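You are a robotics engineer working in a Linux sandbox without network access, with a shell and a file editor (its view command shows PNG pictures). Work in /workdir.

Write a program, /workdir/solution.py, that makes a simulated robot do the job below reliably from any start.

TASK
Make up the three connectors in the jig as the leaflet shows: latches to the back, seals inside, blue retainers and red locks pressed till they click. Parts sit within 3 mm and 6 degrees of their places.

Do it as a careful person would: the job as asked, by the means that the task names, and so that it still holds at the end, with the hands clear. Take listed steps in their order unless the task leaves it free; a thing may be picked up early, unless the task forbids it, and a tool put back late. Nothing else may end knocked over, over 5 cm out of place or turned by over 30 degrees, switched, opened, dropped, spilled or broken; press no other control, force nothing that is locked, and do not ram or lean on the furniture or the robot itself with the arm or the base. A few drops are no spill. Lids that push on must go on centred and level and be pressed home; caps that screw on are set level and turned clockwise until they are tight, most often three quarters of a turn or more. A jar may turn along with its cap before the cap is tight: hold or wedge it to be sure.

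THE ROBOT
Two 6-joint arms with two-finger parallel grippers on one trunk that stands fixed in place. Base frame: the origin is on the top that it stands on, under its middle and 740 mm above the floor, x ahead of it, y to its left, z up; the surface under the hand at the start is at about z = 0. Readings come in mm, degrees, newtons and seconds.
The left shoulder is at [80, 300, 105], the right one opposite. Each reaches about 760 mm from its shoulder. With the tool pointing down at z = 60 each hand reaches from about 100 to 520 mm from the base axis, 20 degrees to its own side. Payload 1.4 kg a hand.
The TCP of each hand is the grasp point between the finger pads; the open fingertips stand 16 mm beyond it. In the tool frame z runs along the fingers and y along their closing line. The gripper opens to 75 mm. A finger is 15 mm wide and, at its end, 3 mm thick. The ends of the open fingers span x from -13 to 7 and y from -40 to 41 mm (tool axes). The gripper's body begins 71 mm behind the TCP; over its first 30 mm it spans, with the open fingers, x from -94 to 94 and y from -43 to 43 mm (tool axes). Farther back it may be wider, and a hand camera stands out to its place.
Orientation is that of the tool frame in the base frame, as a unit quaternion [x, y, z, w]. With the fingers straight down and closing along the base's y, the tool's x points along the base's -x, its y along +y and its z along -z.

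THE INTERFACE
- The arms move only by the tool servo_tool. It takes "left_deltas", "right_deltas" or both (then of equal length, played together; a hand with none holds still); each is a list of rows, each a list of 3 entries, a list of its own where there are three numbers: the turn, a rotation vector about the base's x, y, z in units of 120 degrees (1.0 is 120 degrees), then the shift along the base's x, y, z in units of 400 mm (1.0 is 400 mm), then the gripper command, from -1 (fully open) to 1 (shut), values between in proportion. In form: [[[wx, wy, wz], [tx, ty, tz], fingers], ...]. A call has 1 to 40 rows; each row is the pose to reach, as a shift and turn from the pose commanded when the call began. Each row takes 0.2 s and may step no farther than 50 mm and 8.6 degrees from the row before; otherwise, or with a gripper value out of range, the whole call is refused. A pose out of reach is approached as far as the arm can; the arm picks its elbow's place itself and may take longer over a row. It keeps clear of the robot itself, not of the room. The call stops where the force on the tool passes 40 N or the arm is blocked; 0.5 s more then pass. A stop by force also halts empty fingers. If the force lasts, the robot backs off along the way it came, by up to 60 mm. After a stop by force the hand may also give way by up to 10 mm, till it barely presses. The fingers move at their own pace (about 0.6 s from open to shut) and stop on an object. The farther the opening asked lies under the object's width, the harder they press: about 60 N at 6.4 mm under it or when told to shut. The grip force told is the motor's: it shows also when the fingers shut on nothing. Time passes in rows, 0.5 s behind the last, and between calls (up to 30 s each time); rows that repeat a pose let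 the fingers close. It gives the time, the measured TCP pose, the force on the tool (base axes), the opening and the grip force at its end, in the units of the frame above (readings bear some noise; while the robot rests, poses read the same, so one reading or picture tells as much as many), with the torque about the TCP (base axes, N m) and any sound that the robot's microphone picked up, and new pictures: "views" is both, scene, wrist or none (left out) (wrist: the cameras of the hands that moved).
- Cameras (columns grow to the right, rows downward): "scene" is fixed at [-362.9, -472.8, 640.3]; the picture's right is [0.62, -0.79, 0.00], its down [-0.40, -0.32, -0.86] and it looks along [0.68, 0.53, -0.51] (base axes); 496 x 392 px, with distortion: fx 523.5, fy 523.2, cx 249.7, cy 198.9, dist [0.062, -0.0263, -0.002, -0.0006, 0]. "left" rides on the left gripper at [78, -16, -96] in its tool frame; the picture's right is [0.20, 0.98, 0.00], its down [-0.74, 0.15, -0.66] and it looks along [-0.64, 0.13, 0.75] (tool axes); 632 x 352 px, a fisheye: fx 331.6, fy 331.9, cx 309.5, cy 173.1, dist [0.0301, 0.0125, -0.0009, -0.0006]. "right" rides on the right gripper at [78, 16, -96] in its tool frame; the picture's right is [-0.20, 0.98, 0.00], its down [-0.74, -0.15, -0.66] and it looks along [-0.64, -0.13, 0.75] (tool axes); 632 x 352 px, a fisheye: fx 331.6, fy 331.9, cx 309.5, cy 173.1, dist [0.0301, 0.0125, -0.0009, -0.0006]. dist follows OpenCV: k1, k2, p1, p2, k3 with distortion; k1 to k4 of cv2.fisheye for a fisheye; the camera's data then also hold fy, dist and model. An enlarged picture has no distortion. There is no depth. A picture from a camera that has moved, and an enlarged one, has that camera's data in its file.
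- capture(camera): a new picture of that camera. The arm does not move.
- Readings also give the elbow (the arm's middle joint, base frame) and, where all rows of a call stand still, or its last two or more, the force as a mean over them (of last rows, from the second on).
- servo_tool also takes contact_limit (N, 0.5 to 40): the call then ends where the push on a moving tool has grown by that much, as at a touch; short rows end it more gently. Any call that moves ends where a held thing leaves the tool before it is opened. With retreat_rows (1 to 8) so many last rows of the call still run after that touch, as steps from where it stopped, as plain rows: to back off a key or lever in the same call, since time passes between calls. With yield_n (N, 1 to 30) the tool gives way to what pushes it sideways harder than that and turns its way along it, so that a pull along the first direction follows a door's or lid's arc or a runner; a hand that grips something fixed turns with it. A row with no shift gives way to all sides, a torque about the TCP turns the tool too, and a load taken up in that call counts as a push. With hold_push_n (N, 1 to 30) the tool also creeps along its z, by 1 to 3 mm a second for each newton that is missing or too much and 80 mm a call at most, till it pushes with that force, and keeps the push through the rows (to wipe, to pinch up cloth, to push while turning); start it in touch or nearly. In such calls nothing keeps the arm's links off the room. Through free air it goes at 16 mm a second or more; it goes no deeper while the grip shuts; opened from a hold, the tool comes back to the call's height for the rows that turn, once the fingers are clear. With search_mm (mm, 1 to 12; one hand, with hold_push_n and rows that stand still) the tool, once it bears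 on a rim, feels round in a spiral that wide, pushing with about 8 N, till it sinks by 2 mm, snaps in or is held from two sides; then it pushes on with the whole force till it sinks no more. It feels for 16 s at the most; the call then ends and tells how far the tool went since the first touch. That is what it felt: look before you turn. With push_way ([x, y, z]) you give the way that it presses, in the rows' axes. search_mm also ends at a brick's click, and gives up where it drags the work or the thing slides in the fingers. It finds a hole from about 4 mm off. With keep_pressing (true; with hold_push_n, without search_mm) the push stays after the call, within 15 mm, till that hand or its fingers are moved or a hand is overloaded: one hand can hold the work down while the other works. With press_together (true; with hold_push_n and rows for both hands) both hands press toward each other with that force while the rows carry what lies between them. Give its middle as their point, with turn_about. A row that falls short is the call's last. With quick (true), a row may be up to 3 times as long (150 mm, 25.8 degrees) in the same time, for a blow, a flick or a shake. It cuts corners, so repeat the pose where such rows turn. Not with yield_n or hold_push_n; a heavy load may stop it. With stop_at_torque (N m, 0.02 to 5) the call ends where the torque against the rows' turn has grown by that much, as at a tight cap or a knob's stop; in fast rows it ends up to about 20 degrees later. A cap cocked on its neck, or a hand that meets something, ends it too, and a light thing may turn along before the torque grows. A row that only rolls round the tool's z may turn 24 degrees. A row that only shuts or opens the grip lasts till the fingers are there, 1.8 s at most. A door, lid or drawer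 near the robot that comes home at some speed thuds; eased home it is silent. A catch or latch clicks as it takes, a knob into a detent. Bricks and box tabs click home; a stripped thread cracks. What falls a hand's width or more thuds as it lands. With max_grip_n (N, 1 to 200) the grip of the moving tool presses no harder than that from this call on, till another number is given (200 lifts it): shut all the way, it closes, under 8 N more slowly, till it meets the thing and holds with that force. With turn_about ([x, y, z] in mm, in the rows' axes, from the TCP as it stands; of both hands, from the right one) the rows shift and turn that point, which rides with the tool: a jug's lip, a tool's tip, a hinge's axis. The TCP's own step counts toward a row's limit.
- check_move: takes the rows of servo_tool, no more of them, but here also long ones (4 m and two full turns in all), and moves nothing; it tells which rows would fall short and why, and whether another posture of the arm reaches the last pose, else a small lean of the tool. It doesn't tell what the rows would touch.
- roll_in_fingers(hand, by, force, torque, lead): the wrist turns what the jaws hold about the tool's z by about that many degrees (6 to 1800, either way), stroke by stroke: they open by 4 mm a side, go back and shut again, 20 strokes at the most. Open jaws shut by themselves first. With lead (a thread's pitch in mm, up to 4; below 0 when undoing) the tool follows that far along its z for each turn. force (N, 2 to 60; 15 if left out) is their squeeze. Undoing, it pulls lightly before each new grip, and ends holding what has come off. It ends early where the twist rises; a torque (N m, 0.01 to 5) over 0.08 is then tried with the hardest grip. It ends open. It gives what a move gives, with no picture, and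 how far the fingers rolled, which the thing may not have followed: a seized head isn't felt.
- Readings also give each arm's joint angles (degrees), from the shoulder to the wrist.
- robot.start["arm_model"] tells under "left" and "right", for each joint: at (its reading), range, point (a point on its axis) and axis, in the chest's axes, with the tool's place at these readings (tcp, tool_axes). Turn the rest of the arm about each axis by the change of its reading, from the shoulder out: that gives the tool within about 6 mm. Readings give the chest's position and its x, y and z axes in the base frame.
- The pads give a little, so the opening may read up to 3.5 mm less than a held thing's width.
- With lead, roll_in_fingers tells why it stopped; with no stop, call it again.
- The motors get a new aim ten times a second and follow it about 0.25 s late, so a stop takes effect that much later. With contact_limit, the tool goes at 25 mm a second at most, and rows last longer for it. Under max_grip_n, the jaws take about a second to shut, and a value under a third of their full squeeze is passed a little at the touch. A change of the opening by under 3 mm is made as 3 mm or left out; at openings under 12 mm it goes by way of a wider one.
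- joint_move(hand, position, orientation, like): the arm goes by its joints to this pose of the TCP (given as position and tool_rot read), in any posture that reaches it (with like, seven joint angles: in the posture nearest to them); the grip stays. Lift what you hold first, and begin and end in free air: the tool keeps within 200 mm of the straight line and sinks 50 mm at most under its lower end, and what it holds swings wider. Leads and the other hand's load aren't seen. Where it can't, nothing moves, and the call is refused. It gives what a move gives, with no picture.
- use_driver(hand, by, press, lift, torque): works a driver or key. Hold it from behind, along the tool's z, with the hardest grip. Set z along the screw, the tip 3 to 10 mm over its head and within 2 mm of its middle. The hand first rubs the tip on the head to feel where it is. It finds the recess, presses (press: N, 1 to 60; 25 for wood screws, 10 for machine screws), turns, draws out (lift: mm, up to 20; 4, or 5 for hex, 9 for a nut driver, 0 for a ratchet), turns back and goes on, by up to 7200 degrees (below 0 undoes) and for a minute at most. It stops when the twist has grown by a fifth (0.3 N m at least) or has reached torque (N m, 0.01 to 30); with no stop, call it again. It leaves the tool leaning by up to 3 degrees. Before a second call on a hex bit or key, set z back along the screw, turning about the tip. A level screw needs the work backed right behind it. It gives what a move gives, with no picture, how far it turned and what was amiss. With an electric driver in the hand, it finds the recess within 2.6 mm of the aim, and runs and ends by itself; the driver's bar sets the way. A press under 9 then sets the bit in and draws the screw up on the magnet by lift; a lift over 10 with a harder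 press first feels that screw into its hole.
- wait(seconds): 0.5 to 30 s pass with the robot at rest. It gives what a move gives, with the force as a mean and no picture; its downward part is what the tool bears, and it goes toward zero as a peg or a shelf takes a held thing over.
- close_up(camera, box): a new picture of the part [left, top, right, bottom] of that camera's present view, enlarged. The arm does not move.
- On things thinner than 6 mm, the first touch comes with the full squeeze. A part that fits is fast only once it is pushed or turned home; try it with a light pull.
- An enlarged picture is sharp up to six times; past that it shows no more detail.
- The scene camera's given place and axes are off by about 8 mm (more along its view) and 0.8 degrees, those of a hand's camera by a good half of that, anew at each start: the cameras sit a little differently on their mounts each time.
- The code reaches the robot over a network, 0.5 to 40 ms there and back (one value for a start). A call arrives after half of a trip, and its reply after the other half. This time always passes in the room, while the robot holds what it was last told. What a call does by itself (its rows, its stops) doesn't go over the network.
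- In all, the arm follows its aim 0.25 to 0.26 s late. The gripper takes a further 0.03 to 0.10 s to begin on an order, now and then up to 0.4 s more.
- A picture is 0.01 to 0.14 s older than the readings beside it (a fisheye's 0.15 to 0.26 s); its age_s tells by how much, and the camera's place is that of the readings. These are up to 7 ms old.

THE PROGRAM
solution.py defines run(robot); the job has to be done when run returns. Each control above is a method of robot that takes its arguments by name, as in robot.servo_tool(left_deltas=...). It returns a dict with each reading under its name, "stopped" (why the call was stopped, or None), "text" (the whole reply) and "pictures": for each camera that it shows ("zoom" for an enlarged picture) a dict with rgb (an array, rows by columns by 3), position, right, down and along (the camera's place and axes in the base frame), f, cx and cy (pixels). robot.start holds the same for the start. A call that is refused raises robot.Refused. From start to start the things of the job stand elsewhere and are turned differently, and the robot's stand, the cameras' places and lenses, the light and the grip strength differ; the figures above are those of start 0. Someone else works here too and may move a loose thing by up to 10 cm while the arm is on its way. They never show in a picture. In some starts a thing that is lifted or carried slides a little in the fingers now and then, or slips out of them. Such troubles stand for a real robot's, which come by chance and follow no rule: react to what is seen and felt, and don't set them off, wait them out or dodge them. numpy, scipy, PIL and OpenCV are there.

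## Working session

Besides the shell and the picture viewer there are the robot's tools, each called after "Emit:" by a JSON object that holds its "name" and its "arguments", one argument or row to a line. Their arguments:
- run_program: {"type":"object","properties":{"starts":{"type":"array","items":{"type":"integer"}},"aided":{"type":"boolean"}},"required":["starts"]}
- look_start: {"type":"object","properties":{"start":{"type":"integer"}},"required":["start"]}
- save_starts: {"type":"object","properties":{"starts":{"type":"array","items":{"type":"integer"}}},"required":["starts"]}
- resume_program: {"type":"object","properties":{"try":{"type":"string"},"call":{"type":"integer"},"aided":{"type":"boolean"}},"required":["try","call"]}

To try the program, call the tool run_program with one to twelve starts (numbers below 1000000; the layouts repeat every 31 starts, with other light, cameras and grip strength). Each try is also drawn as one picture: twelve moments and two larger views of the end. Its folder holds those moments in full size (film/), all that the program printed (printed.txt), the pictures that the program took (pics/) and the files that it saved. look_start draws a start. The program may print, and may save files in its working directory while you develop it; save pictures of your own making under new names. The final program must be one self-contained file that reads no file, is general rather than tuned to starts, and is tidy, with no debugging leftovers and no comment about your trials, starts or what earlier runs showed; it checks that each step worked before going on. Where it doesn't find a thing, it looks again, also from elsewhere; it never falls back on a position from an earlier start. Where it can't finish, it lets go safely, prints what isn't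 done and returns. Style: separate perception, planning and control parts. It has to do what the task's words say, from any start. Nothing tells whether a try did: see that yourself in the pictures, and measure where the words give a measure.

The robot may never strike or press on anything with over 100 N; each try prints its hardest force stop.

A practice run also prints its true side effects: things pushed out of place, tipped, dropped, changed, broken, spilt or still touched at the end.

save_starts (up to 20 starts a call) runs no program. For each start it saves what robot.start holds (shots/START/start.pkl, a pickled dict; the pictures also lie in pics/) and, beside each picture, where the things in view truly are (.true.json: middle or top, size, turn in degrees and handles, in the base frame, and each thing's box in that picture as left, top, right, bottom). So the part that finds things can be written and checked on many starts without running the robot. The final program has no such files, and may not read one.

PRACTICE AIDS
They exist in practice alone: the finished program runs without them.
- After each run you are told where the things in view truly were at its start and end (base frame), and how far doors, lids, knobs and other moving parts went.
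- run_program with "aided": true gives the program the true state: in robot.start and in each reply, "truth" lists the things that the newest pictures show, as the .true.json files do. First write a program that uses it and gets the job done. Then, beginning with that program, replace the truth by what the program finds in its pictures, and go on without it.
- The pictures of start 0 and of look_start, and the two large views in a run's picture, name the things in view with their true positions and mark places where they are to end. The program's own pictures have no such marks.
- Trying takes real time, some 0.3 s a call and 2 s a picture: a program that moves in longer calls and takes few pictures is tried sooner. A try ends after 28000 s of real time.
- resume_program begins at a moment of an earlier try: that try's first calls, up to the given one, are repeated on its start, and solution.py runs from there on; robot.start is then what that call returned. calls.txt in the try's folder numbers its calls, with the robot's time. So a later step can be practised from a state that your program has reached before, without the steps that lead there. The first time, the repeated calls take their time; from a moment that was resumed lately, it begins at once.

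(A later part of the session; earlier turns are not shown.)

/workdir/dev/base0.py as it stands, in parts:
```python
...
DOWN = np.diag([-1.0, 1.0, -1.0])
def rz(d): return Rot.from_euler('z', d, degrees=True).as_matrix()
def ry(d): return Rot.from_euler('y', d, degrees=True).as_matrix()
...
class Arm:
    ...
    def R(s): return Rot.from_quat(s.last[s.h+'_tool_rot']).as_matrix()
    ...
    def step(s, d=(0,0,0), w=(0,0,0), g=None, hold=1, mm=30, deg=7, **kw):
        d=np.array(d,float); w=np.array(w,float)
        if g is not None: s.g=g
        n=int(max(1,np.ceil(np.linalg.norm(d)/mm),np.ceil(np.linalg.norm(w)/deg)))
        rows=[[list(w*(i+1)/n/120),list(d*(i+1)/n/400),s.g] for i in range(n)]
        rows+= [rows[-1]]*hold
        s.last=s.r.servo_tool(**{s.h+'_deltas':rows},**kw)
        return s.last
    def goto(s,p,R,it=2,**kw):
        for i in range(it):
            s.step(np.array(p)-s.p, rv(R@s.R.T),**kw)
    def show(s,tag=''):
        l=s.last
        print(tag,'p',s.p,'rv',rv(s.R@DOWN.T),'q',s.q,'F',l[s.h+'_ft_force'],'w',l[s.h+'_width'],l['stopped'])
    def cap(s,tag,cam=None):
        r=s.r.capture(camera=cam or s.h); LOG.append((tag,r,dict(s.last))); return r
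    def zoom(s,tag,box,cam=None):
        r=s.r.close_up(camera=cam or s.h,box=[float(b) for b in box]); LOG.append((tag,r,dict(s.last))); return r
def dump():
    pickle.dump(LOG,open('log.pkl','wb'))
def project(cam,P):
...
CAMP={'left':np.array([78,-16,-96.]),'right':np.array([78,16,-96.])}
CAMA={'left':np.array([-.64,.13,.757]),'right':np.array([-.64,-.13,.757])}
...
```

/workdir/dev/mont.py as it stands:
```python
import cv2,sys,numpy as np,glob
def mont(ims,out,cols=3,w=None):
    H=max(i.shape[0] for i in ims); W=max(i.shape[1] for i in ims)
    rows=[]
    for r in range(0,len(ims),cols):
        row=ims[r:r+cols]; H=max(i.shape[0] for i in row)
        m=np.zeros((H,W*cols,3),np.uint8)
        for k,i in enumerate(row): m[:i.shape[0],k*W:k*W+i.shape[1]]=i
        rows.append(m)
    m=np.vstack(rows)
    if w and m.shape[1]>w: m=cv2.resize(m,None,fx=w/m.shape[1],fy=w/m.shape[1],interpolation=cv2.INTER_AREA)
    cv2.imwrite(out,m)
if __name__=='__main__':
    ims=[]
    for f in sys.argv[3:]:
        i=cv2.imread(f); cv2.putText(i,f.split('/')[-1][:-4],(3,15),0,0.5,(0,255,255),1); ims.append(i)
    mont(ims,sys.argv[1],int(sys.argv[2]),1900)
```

View /workdir/tmp/a.png

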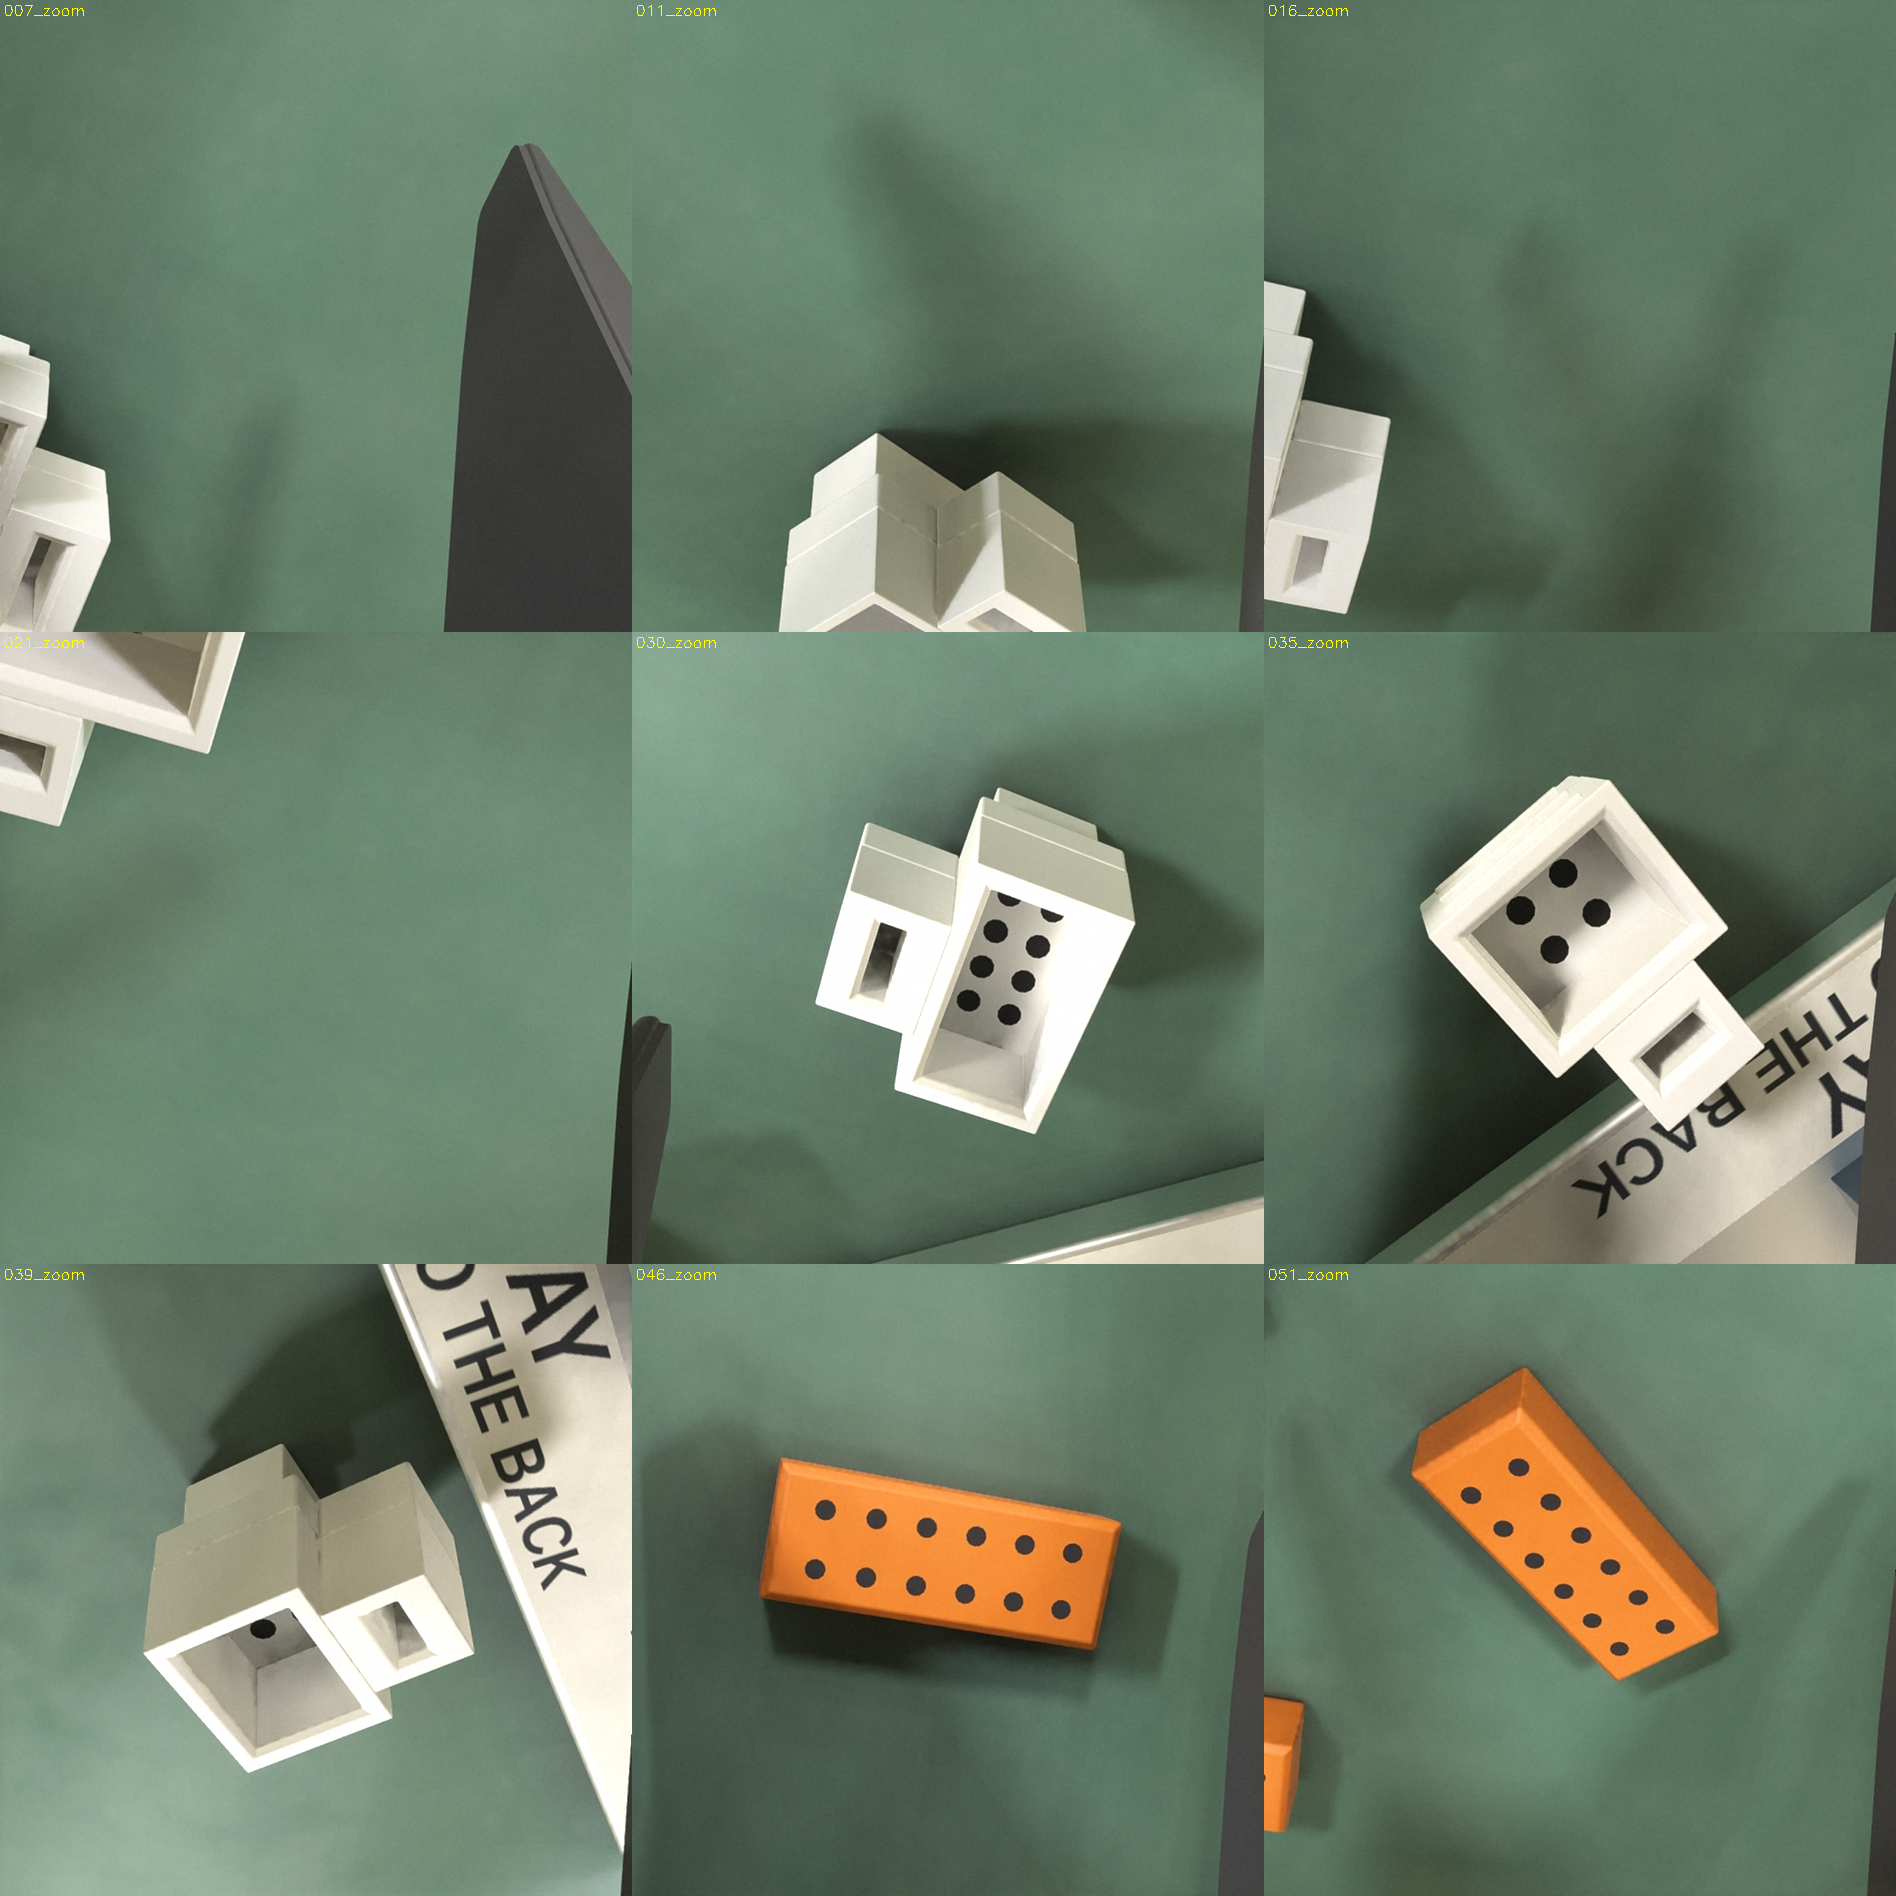

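View /workdir/tmp/b.png

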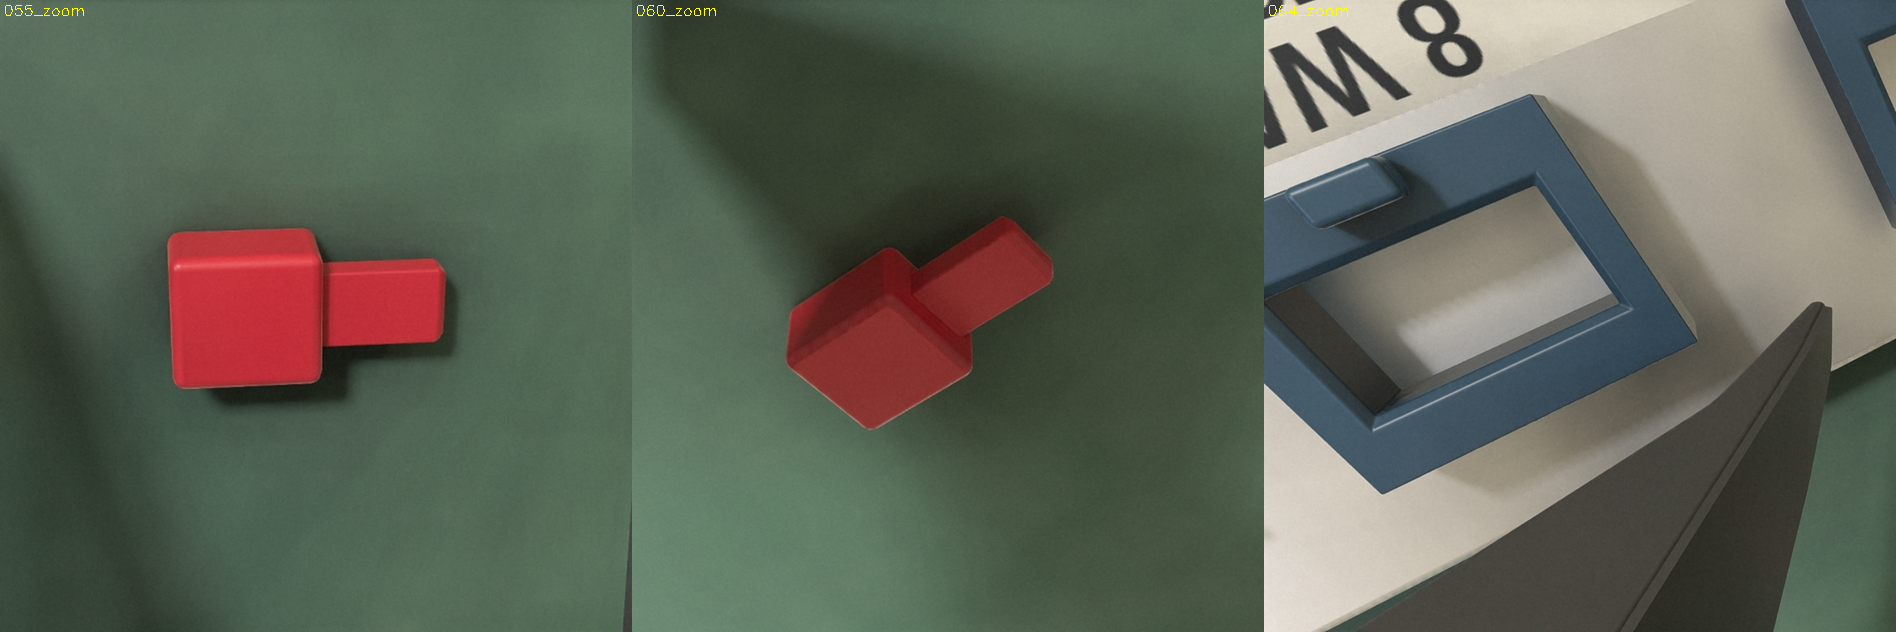

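```bash
cd /workdir
cat dev/base0.py > solution.py; cat >> solution.py <<'EOF'
def run(robot):
    T={t['name']:t for t in robot.start['truth']}
    a=Arm(robot,'left'); b=Arm(robot,'right')
    def look(a,name,R,dist,tag,half):
        if isinstance(name,str):
            P=T[name]['centre']
        else: P=name
        P=np.array(P,float)
        p=P-R@(CAMP[a.h]+CAMA[a.h]*dist)
        a.goto([a.p[0],a.p[1],max(a.p[2],90)],a.R,it=1)
        a.goto([p[0],p[1],max(p[2],90)],R,it=1)
        a.goto(p,R,it=1,g=-1)
        r=a.cap(tag+'_full'); cam=r['pictures'][a.h]
        T.update({t['name']:t for t in r['truth']})
        if isinstance(name,str): P=np.array(T[name]['centre'],float)
        u=project(cam,P)[0]; h=half/dist*331
        a.zoom(tag,[u[0]-h,u[1]-h,u[0]+h,u[1]+h]); a.show(tag)
    for h,g in (('left',a),('right',b)):
        for k,gr in enumerate((-1,-0.3,0.4,1)):
            g.step(g=gr,hold=4); g.cap('fing_%s_%d_full'%(h,k)); g.zoom('fing_%s_%d'%(h,k),[170,50,450,330]); g.show('fing')
        g.zoom('fingtip_%s'%h,[255,95,365,205])
        g.step(g=-1,hold=4)
    for az,t in ((0,0),(50,-25),(110,0),(60,30)):
        look(a,'large connector housing',rz(az)@ry(t)@DOWN,185,'lh_%d_%d'%(az,t),45)
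    a.goto([250,400,150],rz(50)@DOWN)
    for az,t in ((50,-20),(-40,0)):
        look(a,'large wire seal',rz(az)@ry(t)@DOWN,165,'ls_%d_%d'%(az,t),35)
    for az,t in ((0,-20),(40,0)):
        look(a,'small latch lock',rz(az)@ry(t)@DOWN,165,'sl_%d_%d'%(az,t),30)
    for y,n in ((228,'sn'),(158,'mn'),(88,'ln')):
        for az,t in ((0,0),(-90,0),(-30,30)):
            look(a,[272,y,22],rz(az)@ry(t)@DOWN,180,'%s_%d_%d'%(n,az,t),42)
    look(a,[272,158,22],rz(-20)@ry(25)@DOWN,300,'jig_a',160)
    look(a,[300,158,22],rz(-100)@ry(20)@DOWN,300,'jig_b',160)
    a.goto([300,350,150],rz(0)@DOWN)
    for n,tg in (('large retainer','lr'),('medium retainer','mr'),('large latch lock','ll'),('medium latch lock','ml')):
        for az,t in ((20,-28),(100,0),(45,25)):
            look(b,n,rz(az)@ry(t)@DOWN,165,'%s_%d_%d'%(tg,az,t),38 if 'ret' in n else 30)
    dump()
EOF
```

```text
(no output)
```

Emit:
{"name": "run_program", "arguments": {
  "starts": [0],
  "aided": true
}}

```text
start 0: the program crashed; ended at 98 s after 120 calls; force stops 0; side effects: none; picture: runs/006_start0/film.png
truly, at the start (base frame, mm): small connector housing middle [207.0, 123.0, 18.0], turned -84.0 degrees; small wire seal middle [302.0, 362.0, 5.0], turned -124.0 degrees; medium connector housing middle [162.0, 229.0, 18.0], turned 140.0 degrees; medium wire seal middle [266.0, -21.0, 5.0], turned -155.0 degrees; large connector housing middle [202.0, 495.0, 18.0], turned 40.0 degrees; large wire seal middle [243.0, 340.0, 5.0], turned 104.0 degrees; small retainer middle [117.0, -21.0, 7.0], turned -87.0 degrees; small latch lock middle [365.0, 207.0, 5.0], turned -3.0 degrees; medium retainer middle [339.0, -54.0, 7.0], turned -47.0 degrees; medium latch lock middle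 [281.0, -77.0, 5.0], turned -16.0 degrees; large retainer middle [236.0, -153.0, 7.0], turned -16.0 degrees; large latch lock middle [362.0, -151.0, 5.0], turned 119.0 degrees; brake hub middle [308.0, -375.0, 9.0], turned -180.0 degrees; leaflet middle [567.0, 173.0, 133.0], turned -91.0 degrees; yellow wire reel middle [315.0, -458.0, 23.0], turned 180.0 degrees; blue wire reel middle [226.0, -375.0, 23.0], turned -180.0 degrees
truly, at the end (base frame, mm): small connector housing middle [207.0, 123.0, 18.0], turned -84.0 degrees; small wire seal middle [302.0, 362.0, 5.0], turned -124.0 degrees; medium connector housing middle [162.0, 229.0, 18.0], turned 140.0 degrees; medium wire seal middle [266.0, -21.0, 5.0], turned -155.0 degrees; large connector housing middle [212.0, 416.0, 18.0], turned 44.0 degrees; large wire seal middle [243.0, 340.0, 5.0], turned 104.0 degrees; small retainer middle [117.0, -21.0, 7.0], turned -87.0 degrees; small latch lock middle [365.0, 207.0, 5.0], turned -3.0 degrees; medium retainer middle [339.0, -54.0, 7.0], turned -47.0 degrees; medium latch lock middle [281.0, -77.0, 5.0], turned -16.0 degrees; large retainer middle [236.0, -153.0, 7.0], turned -16.0 degrees; large latch lock middle [362.0, -151.0, 5.0], turned 119.0 degrees; brake hub middle [308.0, -375.0, 9.0], turned -180.0 degrees; yellow wire reel middle [315.0, -458.0, 23.0], turned 180.0 degrees; blue wire reel middle [226.0, -375.0, 23.0], turned -180.0 degrees; brake hub middle [371.0, -512.0, 9.0], turned -180.0 degrees
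.3] rv [  0.    -0.23 -40.13] q [ -7.1 -13.6   0.  136.6  56.9  89.9 -47.1] F [-0.8, 0.9, 2.0] w 74.5 None
sl_0_-20 p [335.1 199.   27.3] rv [ -0.12 -21.09  -0.35] q [ 21.4  -0.2   0.  127.6  32.8  97.3  19.8] F [2.7, -0.1, 2.6] w 74.5 None
sl_40_0 p [348.6 183.4  38.2] rv [-0.12 -0.23 40.39] q [ 15.3  16.2   0.  106.1  57.5  90.   55.7] F [0.1, -0.5, 1.9] w 74.5 None
sn_0_0 p [230.5 221.5  65. ] rv [-0.23  0.46 -0.23] q [ 20.   -7.6   0.  125.5  62.4  89.7  19.7] F [0.7, 0.2, 2.0] w 74.5 None
sn_-90_0 p [262.8 266.2  63.2] rv [ -0.38  -0.13 -90.16] q [ 20.8 -10.4   0.  128.1  62.3  89.7 -69.4] F [1.7, -0.4, 2.4] w 74.5 None
sn_-30_30 p [255.9 229.9  78.6] rv [  7.85  29.9  -29.31] q [23.4 24.2  0.  98.7 87.5 93.1 -5.7] F [-1.4, 0.2, 0.1] w 74.5 None
mn_0_0 p [234.3 149.6  65.6] rv [-0.57 -0.69  0.11] q [ 34.4  -0.7   0.  118.8  60.9  89.9  34.5] F [0.5, 0.7, 0.6] w 74.5 None
mn_-90_0 p [262.5 196.6  65. ] rv [ -0.76  -0.13 -89.67] q [ 35.6  -3.    0.  121.2  61.8  89.3 -54.1] F [0.2, -1.5, 1.8] w 74.5 None
mn_-30_30 p [257.8 165.6  84.6] rv [  7.2   24.3  -40.23] q [35.6 25.6  0.  91.6 87.6 90.6 -5.2] F [-6.7, 3.8, -1.1] w 74.5 None
ln_0_0 p [234.   80.8  65.2] rv [-0.34 -0.46  0.23] q [ 45.2   9.1   0.  108.4  62.   90.2  45.4] F [3.5, -1.6, 1.6] w 74.5 None
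ln_-90_0 p [263.1 125.6  65. ] rv [ -0.64  -0.   -90.16] q [ 46.8   7.2   0.  110.5  62.2  89.4 -43.4] F [2.5, -1.7, 1.2] w 74.5 None
ln_-30_30 p [259.4 102.8  91. ] rv [  5.38  18.17 -53.9 ] q [45.7 28.7  0.  82.1 87.4 89.3 -8.8] F [-3.3, 3.1, -0.6] w 74.5 None
Traceback (most recent call last):
  File "solution.py", line 92, in run
    look(a,[272,158,22],rz(-20)@ry(25)@DOWN,300,'jig_a',160)
    ~~~~^^^^^^^^^^^^^^^^^^^^^^^^^^^^^^^^^^^^^^^^^^^^^^^^^^^^
  File "solution.py", line 76, in look
    a.zoom(tag,[u[0]-h,u[1]-h,u[0]+h,u[1]+h]); a.show(tag)
    ~~~~~~^^^^^^^^^^^^^^^^^^^^^^^^^^^^^^^^^^^
  File "solution.py", line 37, in zoom
    r=s.r.close_up(camera=cam or s.h,box=[float(b) for b in box]); LOG.append((tag,r,dict(s.last))); return r
Refused: -99.75160101553331 is not a number from 0 to 352
```

```bash
cd /workdir; python3 - <<'EOF'
s=open('solution.py').read()
s=s.replace("        r=s.r.close_up(camera=cam or s.h,box=[float(b) for b in box])","        W,H=(496,392) if cam=='scene' else (632,352)\n        box=np.clip(box,0,[W,H,W,H])\n        r=s.r.close_up(camera=cam or s.h,box=[float(b) for b in box])")
b=open('dev/base0.py').read().replace("        r=s.r.close_up(camera=cam or s.h,box=[float(b) for b in box])","        W,H=(496,392) if cam=='scene' else (632,352)\n        box=np.clip(box,0,[W,H,W,H])\n        r=s.r.close_up(camera=cam or s.h,box=[float(b) for b in box])")
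open('dev/base0.py','w').write(b)
i=s.index("    for h,g in (('left',a)"); j=s.index("    look(a,[272,158,22],rz(-20)")
s=s[:i]+s[j:]
open('solution.py','w').write(s)
EOF
ls runs/006_start0/pics/*zoom.png | wc -l; python3 dev/mont.py tmp/a.png 5 $(ls runs/006_start0/pics/*zoom.png | head -10); python3 dev/mont.py tmp/b.png 5 $(ls runs/006_start0/pics/*zoom.png | tail -n +11); grep fing runs/006_start0/printed.txt | sed 's/.* w / w /'
```

```text
27
 w 75.0 None
 w 48.9 None
 w 23.1 None
 w 0.0 None
 w 75.0 None
 w 48.9 None
 w 23.1 None
 w 0.0 None
```

Emit:
{"name": "run_program", "arguments": {
  "starts": [0],
  "aided": true
}}

```text
start 0: the program ran to its end; ended at 68 s after 72 calls; force stops 0; side effects: none; picture: runs/007_start0/film.png
truly, at the start (base frame, mm): small connector housing middle [207.0, 123.0, 18.0], turned -84.0 degrees; small wire seal middle [302.0, 362.0, 5.0], turned -124.0 degrees; medium connector housing middle [162.0, 229.0, 18.0], turned 140.0 degrees; medium wire seal middle [266.0, -21.0, 5.0], turned -155.0 degrees; large connector housing middle [202.0, 495.0, 18.0], turned 40.0 degrees; large wire seal middle [243.0, 340.0, 5.0], turned 104.0 degrees; small retainer middle [117.0, -21.0, 7.0], turned -87.0 degrees; small latch lock middle [365.0, 207.0, 5.0], turned -3.0 degrees; medium retainer middle [339.0, -54.0, 7.0], turned -47.0 degrees; medium latch lock middle [281.0, -77.0, 5.0], turned -16.0 degrees; large retainer middle [236.0, -153.0, 7.0], turned -16.0 degrees; large latch lock middle [362.0, -151.0, 5.0], turned 119.0 degrees; brake hub middle [308.0, -375.0, 9.0], turned -180.0 degrees; leaflet middle [567.0, 173.0, 133.0], turned -91.0 degrees; yellow wire reel middle [315.0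, -458.0, 23.0], turned 180.0 degrees; blue wire reel middle [226.0, -375.0, 23.0], turned -180.0 degrees
truly, at the end (base frame, mm): small connector housing middle [207.0, 123.0, 18.0], turned -84.0 degrees; small wire seal middle [302.0, 362.0, 5.0], turned -124.0 degrees; medium connector housing middle [162.0, 229.0, 18.0], turned 140.0 degrees; medium wire seal middle [266.0, -21.0, 5.0], turned -155.0 degrees; large connector housing middle [202.0, 495.0, 18.0], turned 40.0 degrees; large wire seal middle [243.0, 340.0, 5.0], turned 104.0 degrees; small retainer middle [117.0, -21.0, 7.0], turned -87.0 degrees; small latch lock middle [365.0, 207.0, 5.0], turned -3.0 degrees; medium retainer middle [339.0, -54.0, 7.0], turned -47.0 degrees; medium latch lock middle [281.0, -77.0, 5.0], turned -16.0 degrees; large retainer middle [236.0, -153.0, 7.0], turned -16.0 degrees; large latch lock middle [362.0, -151.0, 5.0], turned 119.0 degrees; blue wire reel middle [226.0, -375.0, 23.0], turned -180.0 degrees; brake hub middle [308.0, -375.0, 9.0], turned -180.0 degrees; leaflet middle [567.0, 173.0, 133.0], turned -91.0 degrees; yellow wire reel middle [315.0, -458.0, 23.0], turned 180.0 degrees
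jig_a p [338.8 248.  132.4] rv [ 0.46  8.61 -6.66] q [ 9.8 20.1  0.  81.2 87.2 89.6  3.1] F [4.4, -0.7, 1.3] w 75.0 None
jig_b p [333.5 245.6 133.3] rv [  2.07   8.62 -12.3 ] q [12.  19.2  0.  82.4 87.2 91.1 -0.3] F [5.7, -0.8, 2.0] w 75.0 None
lr_20_-28 p [ 200.  -159.9   22.4] rv [  4.89 -28.05  19.2 ] q [ 51.  -28.9   0.  151.   33.2 104.3  28.3] F [1.3, -0.3, 2.4] w 75.0 None
lr_100_0 p [ 235.6 -179.8   40.1] rv [ 0.13  0.   99.82] q [ 44.1  -4.7   0.  128.8  56.   89.8 -55.7] F [1.2, 0.1, 1.7] w 75.0 None
lr_45_25 p [ 223.9 -157.3   47.3] rv [-9.95 23.69 44.31] q [ 42.4  23.9   0.  103.2  77.9  91.2  -2.4] F [0.3, 0.6, 2.4] w 75.0 None
mr_20_-28 p [303.  -61.1  26.1] rv [  5.47 -28.51  19.32] q [ 47.6   4.8   0.  124.5  24.5 102.6  24.9] F [1.1, -0.4, 2.8] w 75.0 None
mr_100_0 p [338.4 -80.8  40.7] rv [ 0.13 -0.52 99.82] q [ 44.   25.    0.   93.3  61.4  89.8 -55.9] F [-0.7, -1.7, 1.7] w 75.0 None
mr_45_25 p [332.  -72.8  86.6] rv [-4.93 11.1  74.63] q [ 44.9  38.3   0.   65.1  87.5  93.2 -29.7] F [-5.5, -5.9, -1.4] w 75.0 None
ll_20_-28 p [ 325.2 -159.4   21.8] rv [  5.   -28.38  19.08] q [ 29.2  -4.5   0.  135.2  20.9  94.5   8.5] F [0.3, 1.0, 2.1] w 75.0 None
ll_100_0 p [ 362.6 -177.3   35.9] rv [ 0.39 -0.26 99.9 ] q [ 29.2  17.4   0.  105.   57.5  89.6 -70.8] F [0.0, -0.3, 3.3] w 75.0 None
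ll_45_25 p [ 349.6 -162.1   73.3] rv [-8.06 18.41 58.22] q [ 32.3  37.    0.   73.5  87.5  96.7 -25.5] F [0.3, 0.3, 0.9] w 75.0 None
ml_20_-28 p [243.4 -84.3  21.1] rv [  5.58 -28.15  19.31] q [ 54.   -6.5   0.  136.6  25.3 105.1  30.9] F [-2.0, -1.6, 1.5] w 75.0 None
ml_100_0 p [ 280.2 -103.9   36.7] rv [ 0.26 -0.52 99.98] q [ 48.3  13.3   0.  110.1  56.2  89.7 -51.7] F [0.4, 0.3, 1.0] w 75.0 None
ml_45_25 p [268.9 -85.6  42.8] rv [-10.19  23.7   44.19] q [45.7 41.9  0.  75.6 87.7 90.   0.7] F [-4.4, -4.3, -0.3] w 75.0 None
```

View /workdir/tmp/a.png

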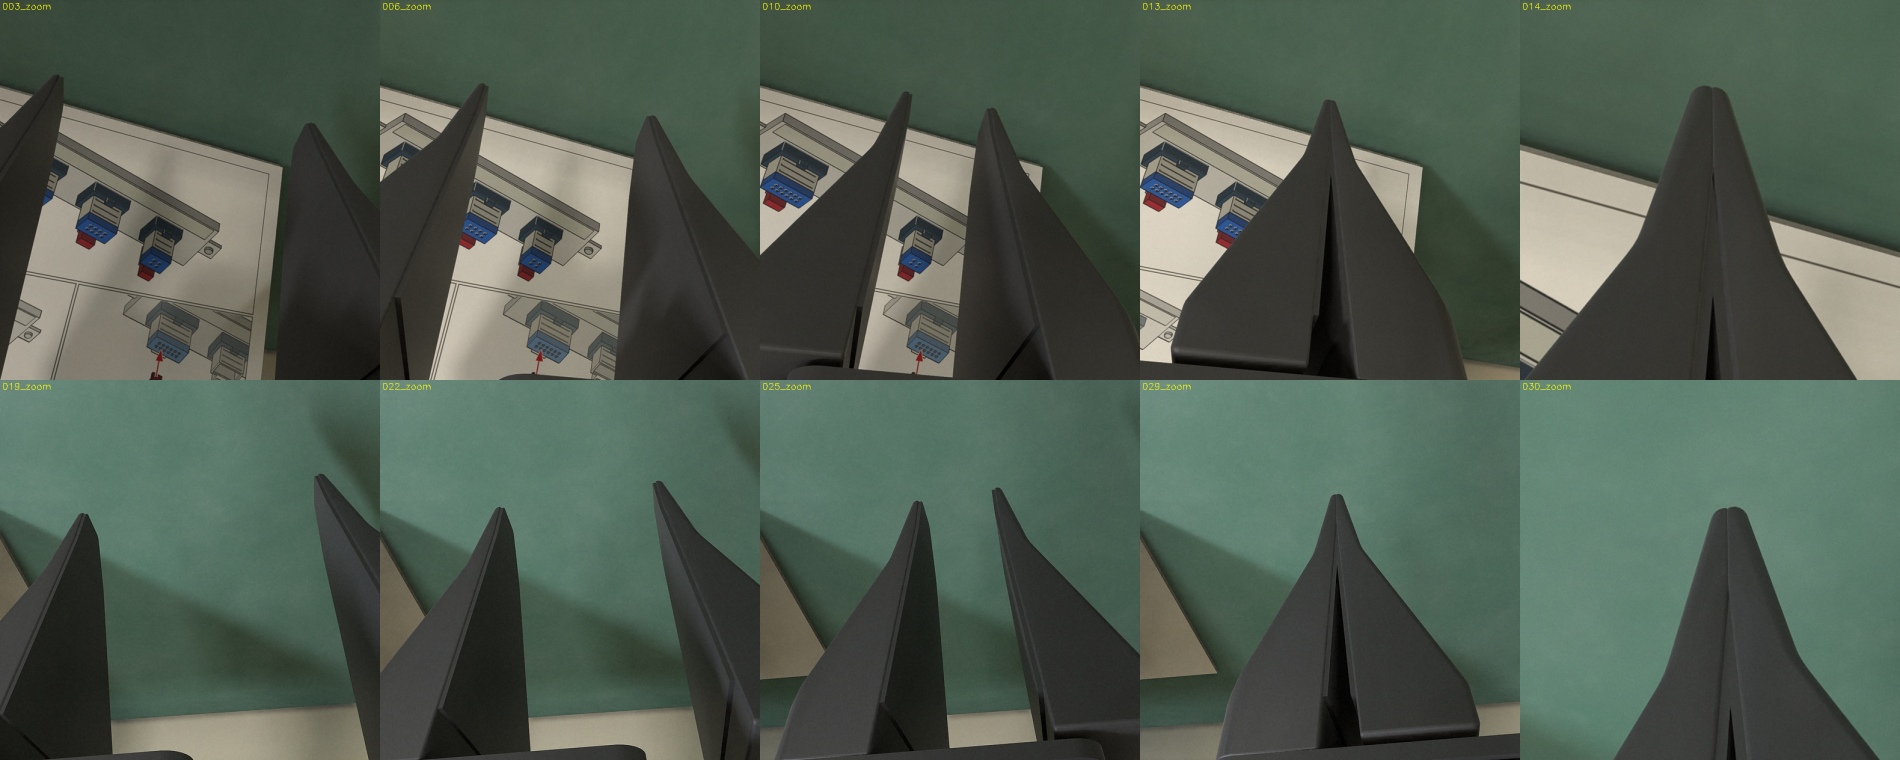

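View /workdir/tmp/b.png

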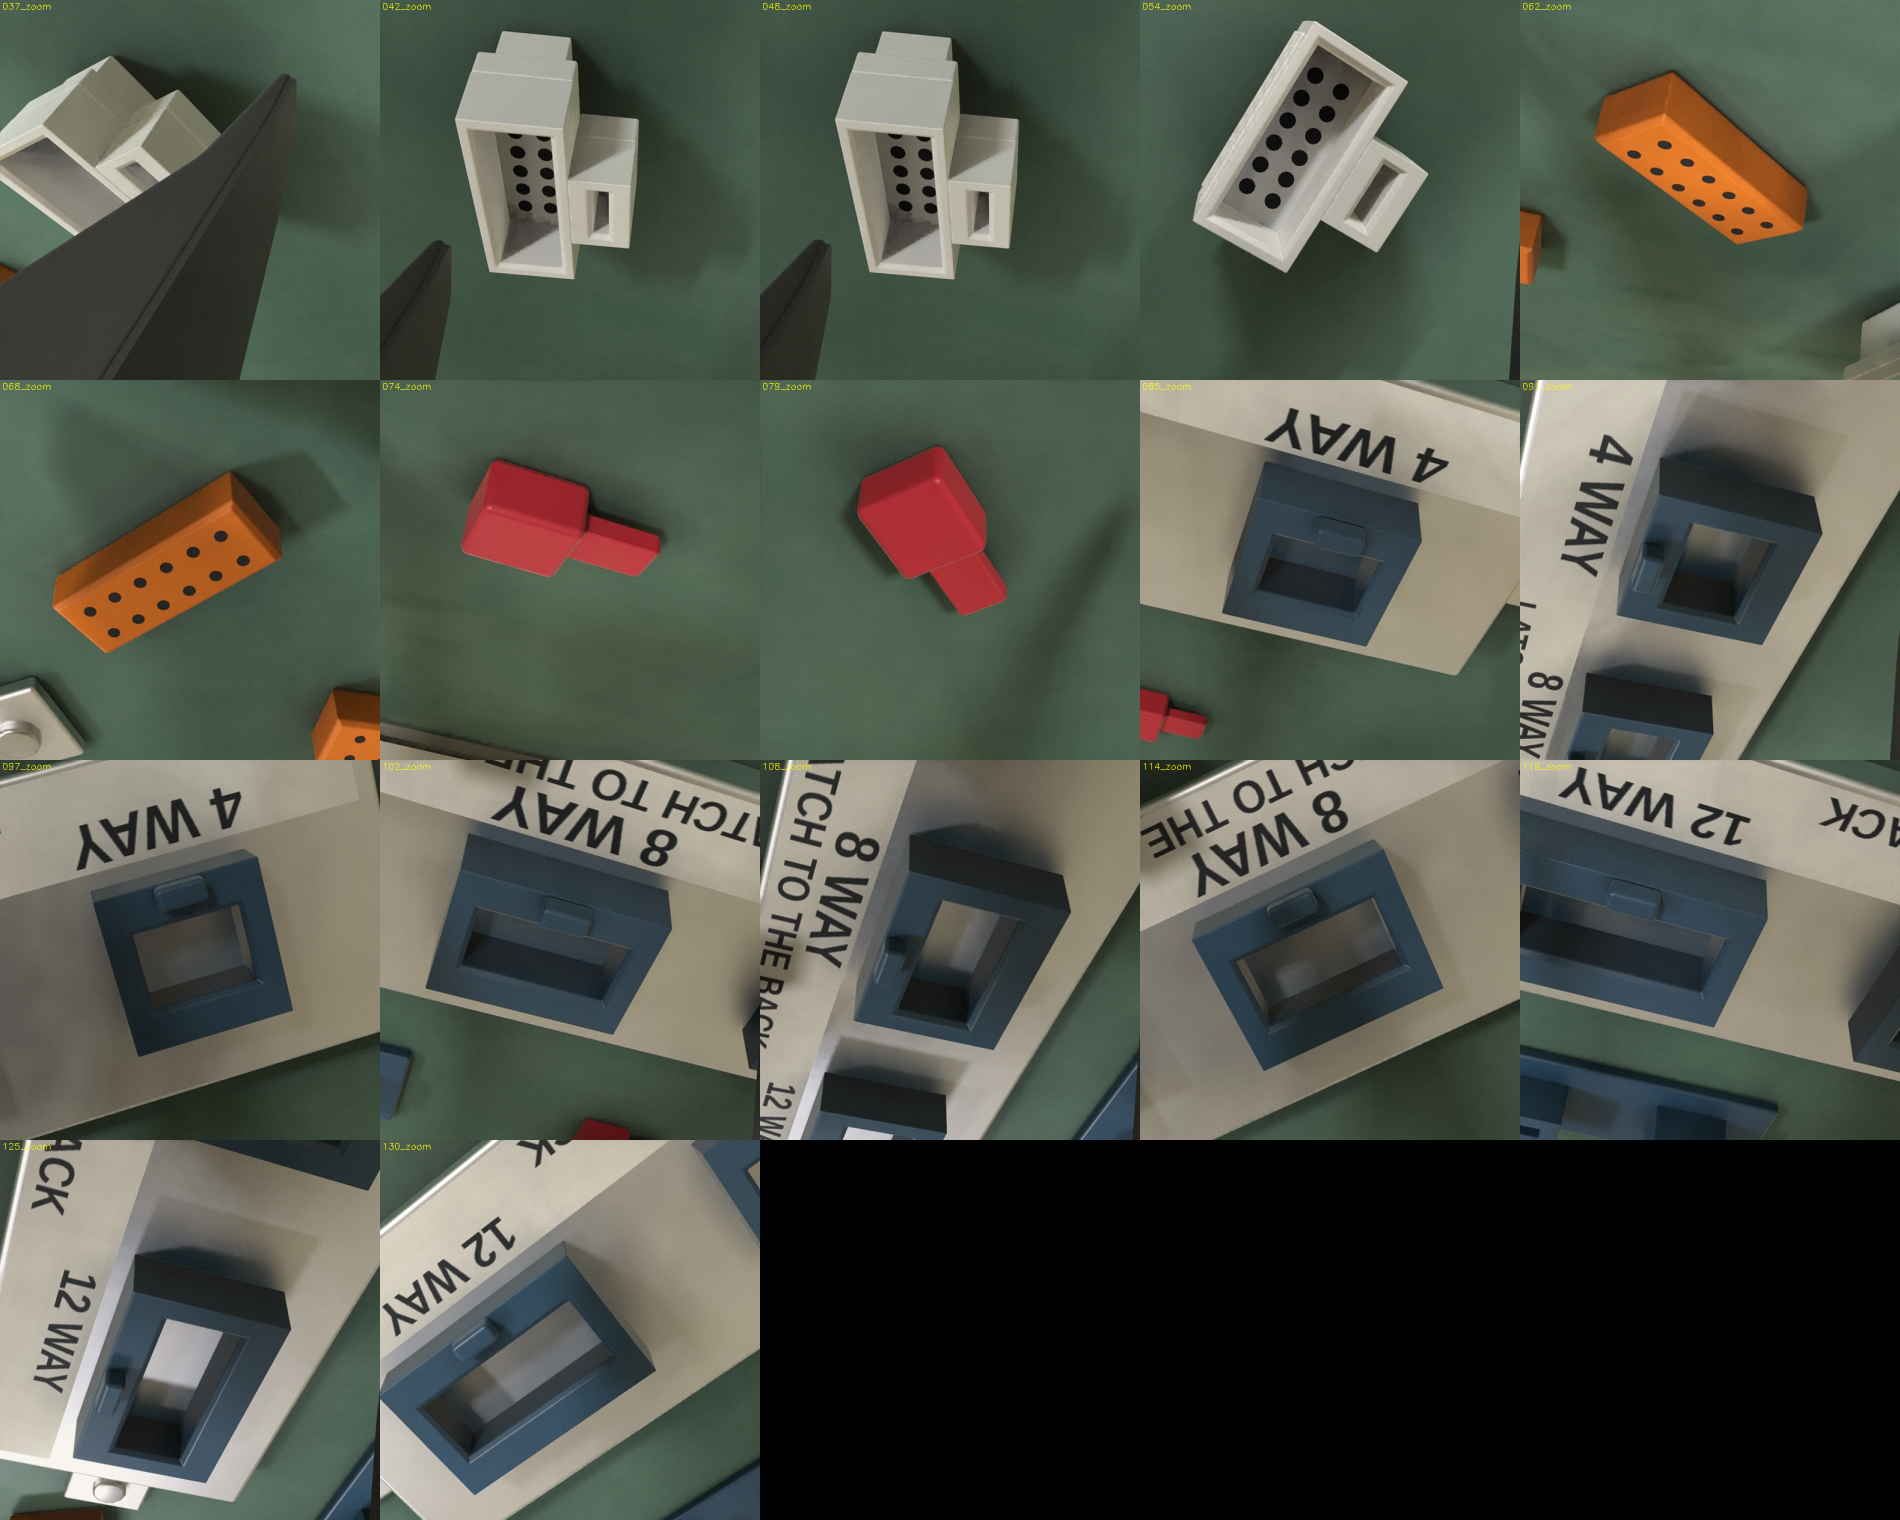

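```bash
cd /workdir; python3 dev/mont.py tmp/a.png 5 $(ls runs/007_start0/pics/*zoom.png)
```

```text
(no output)
```

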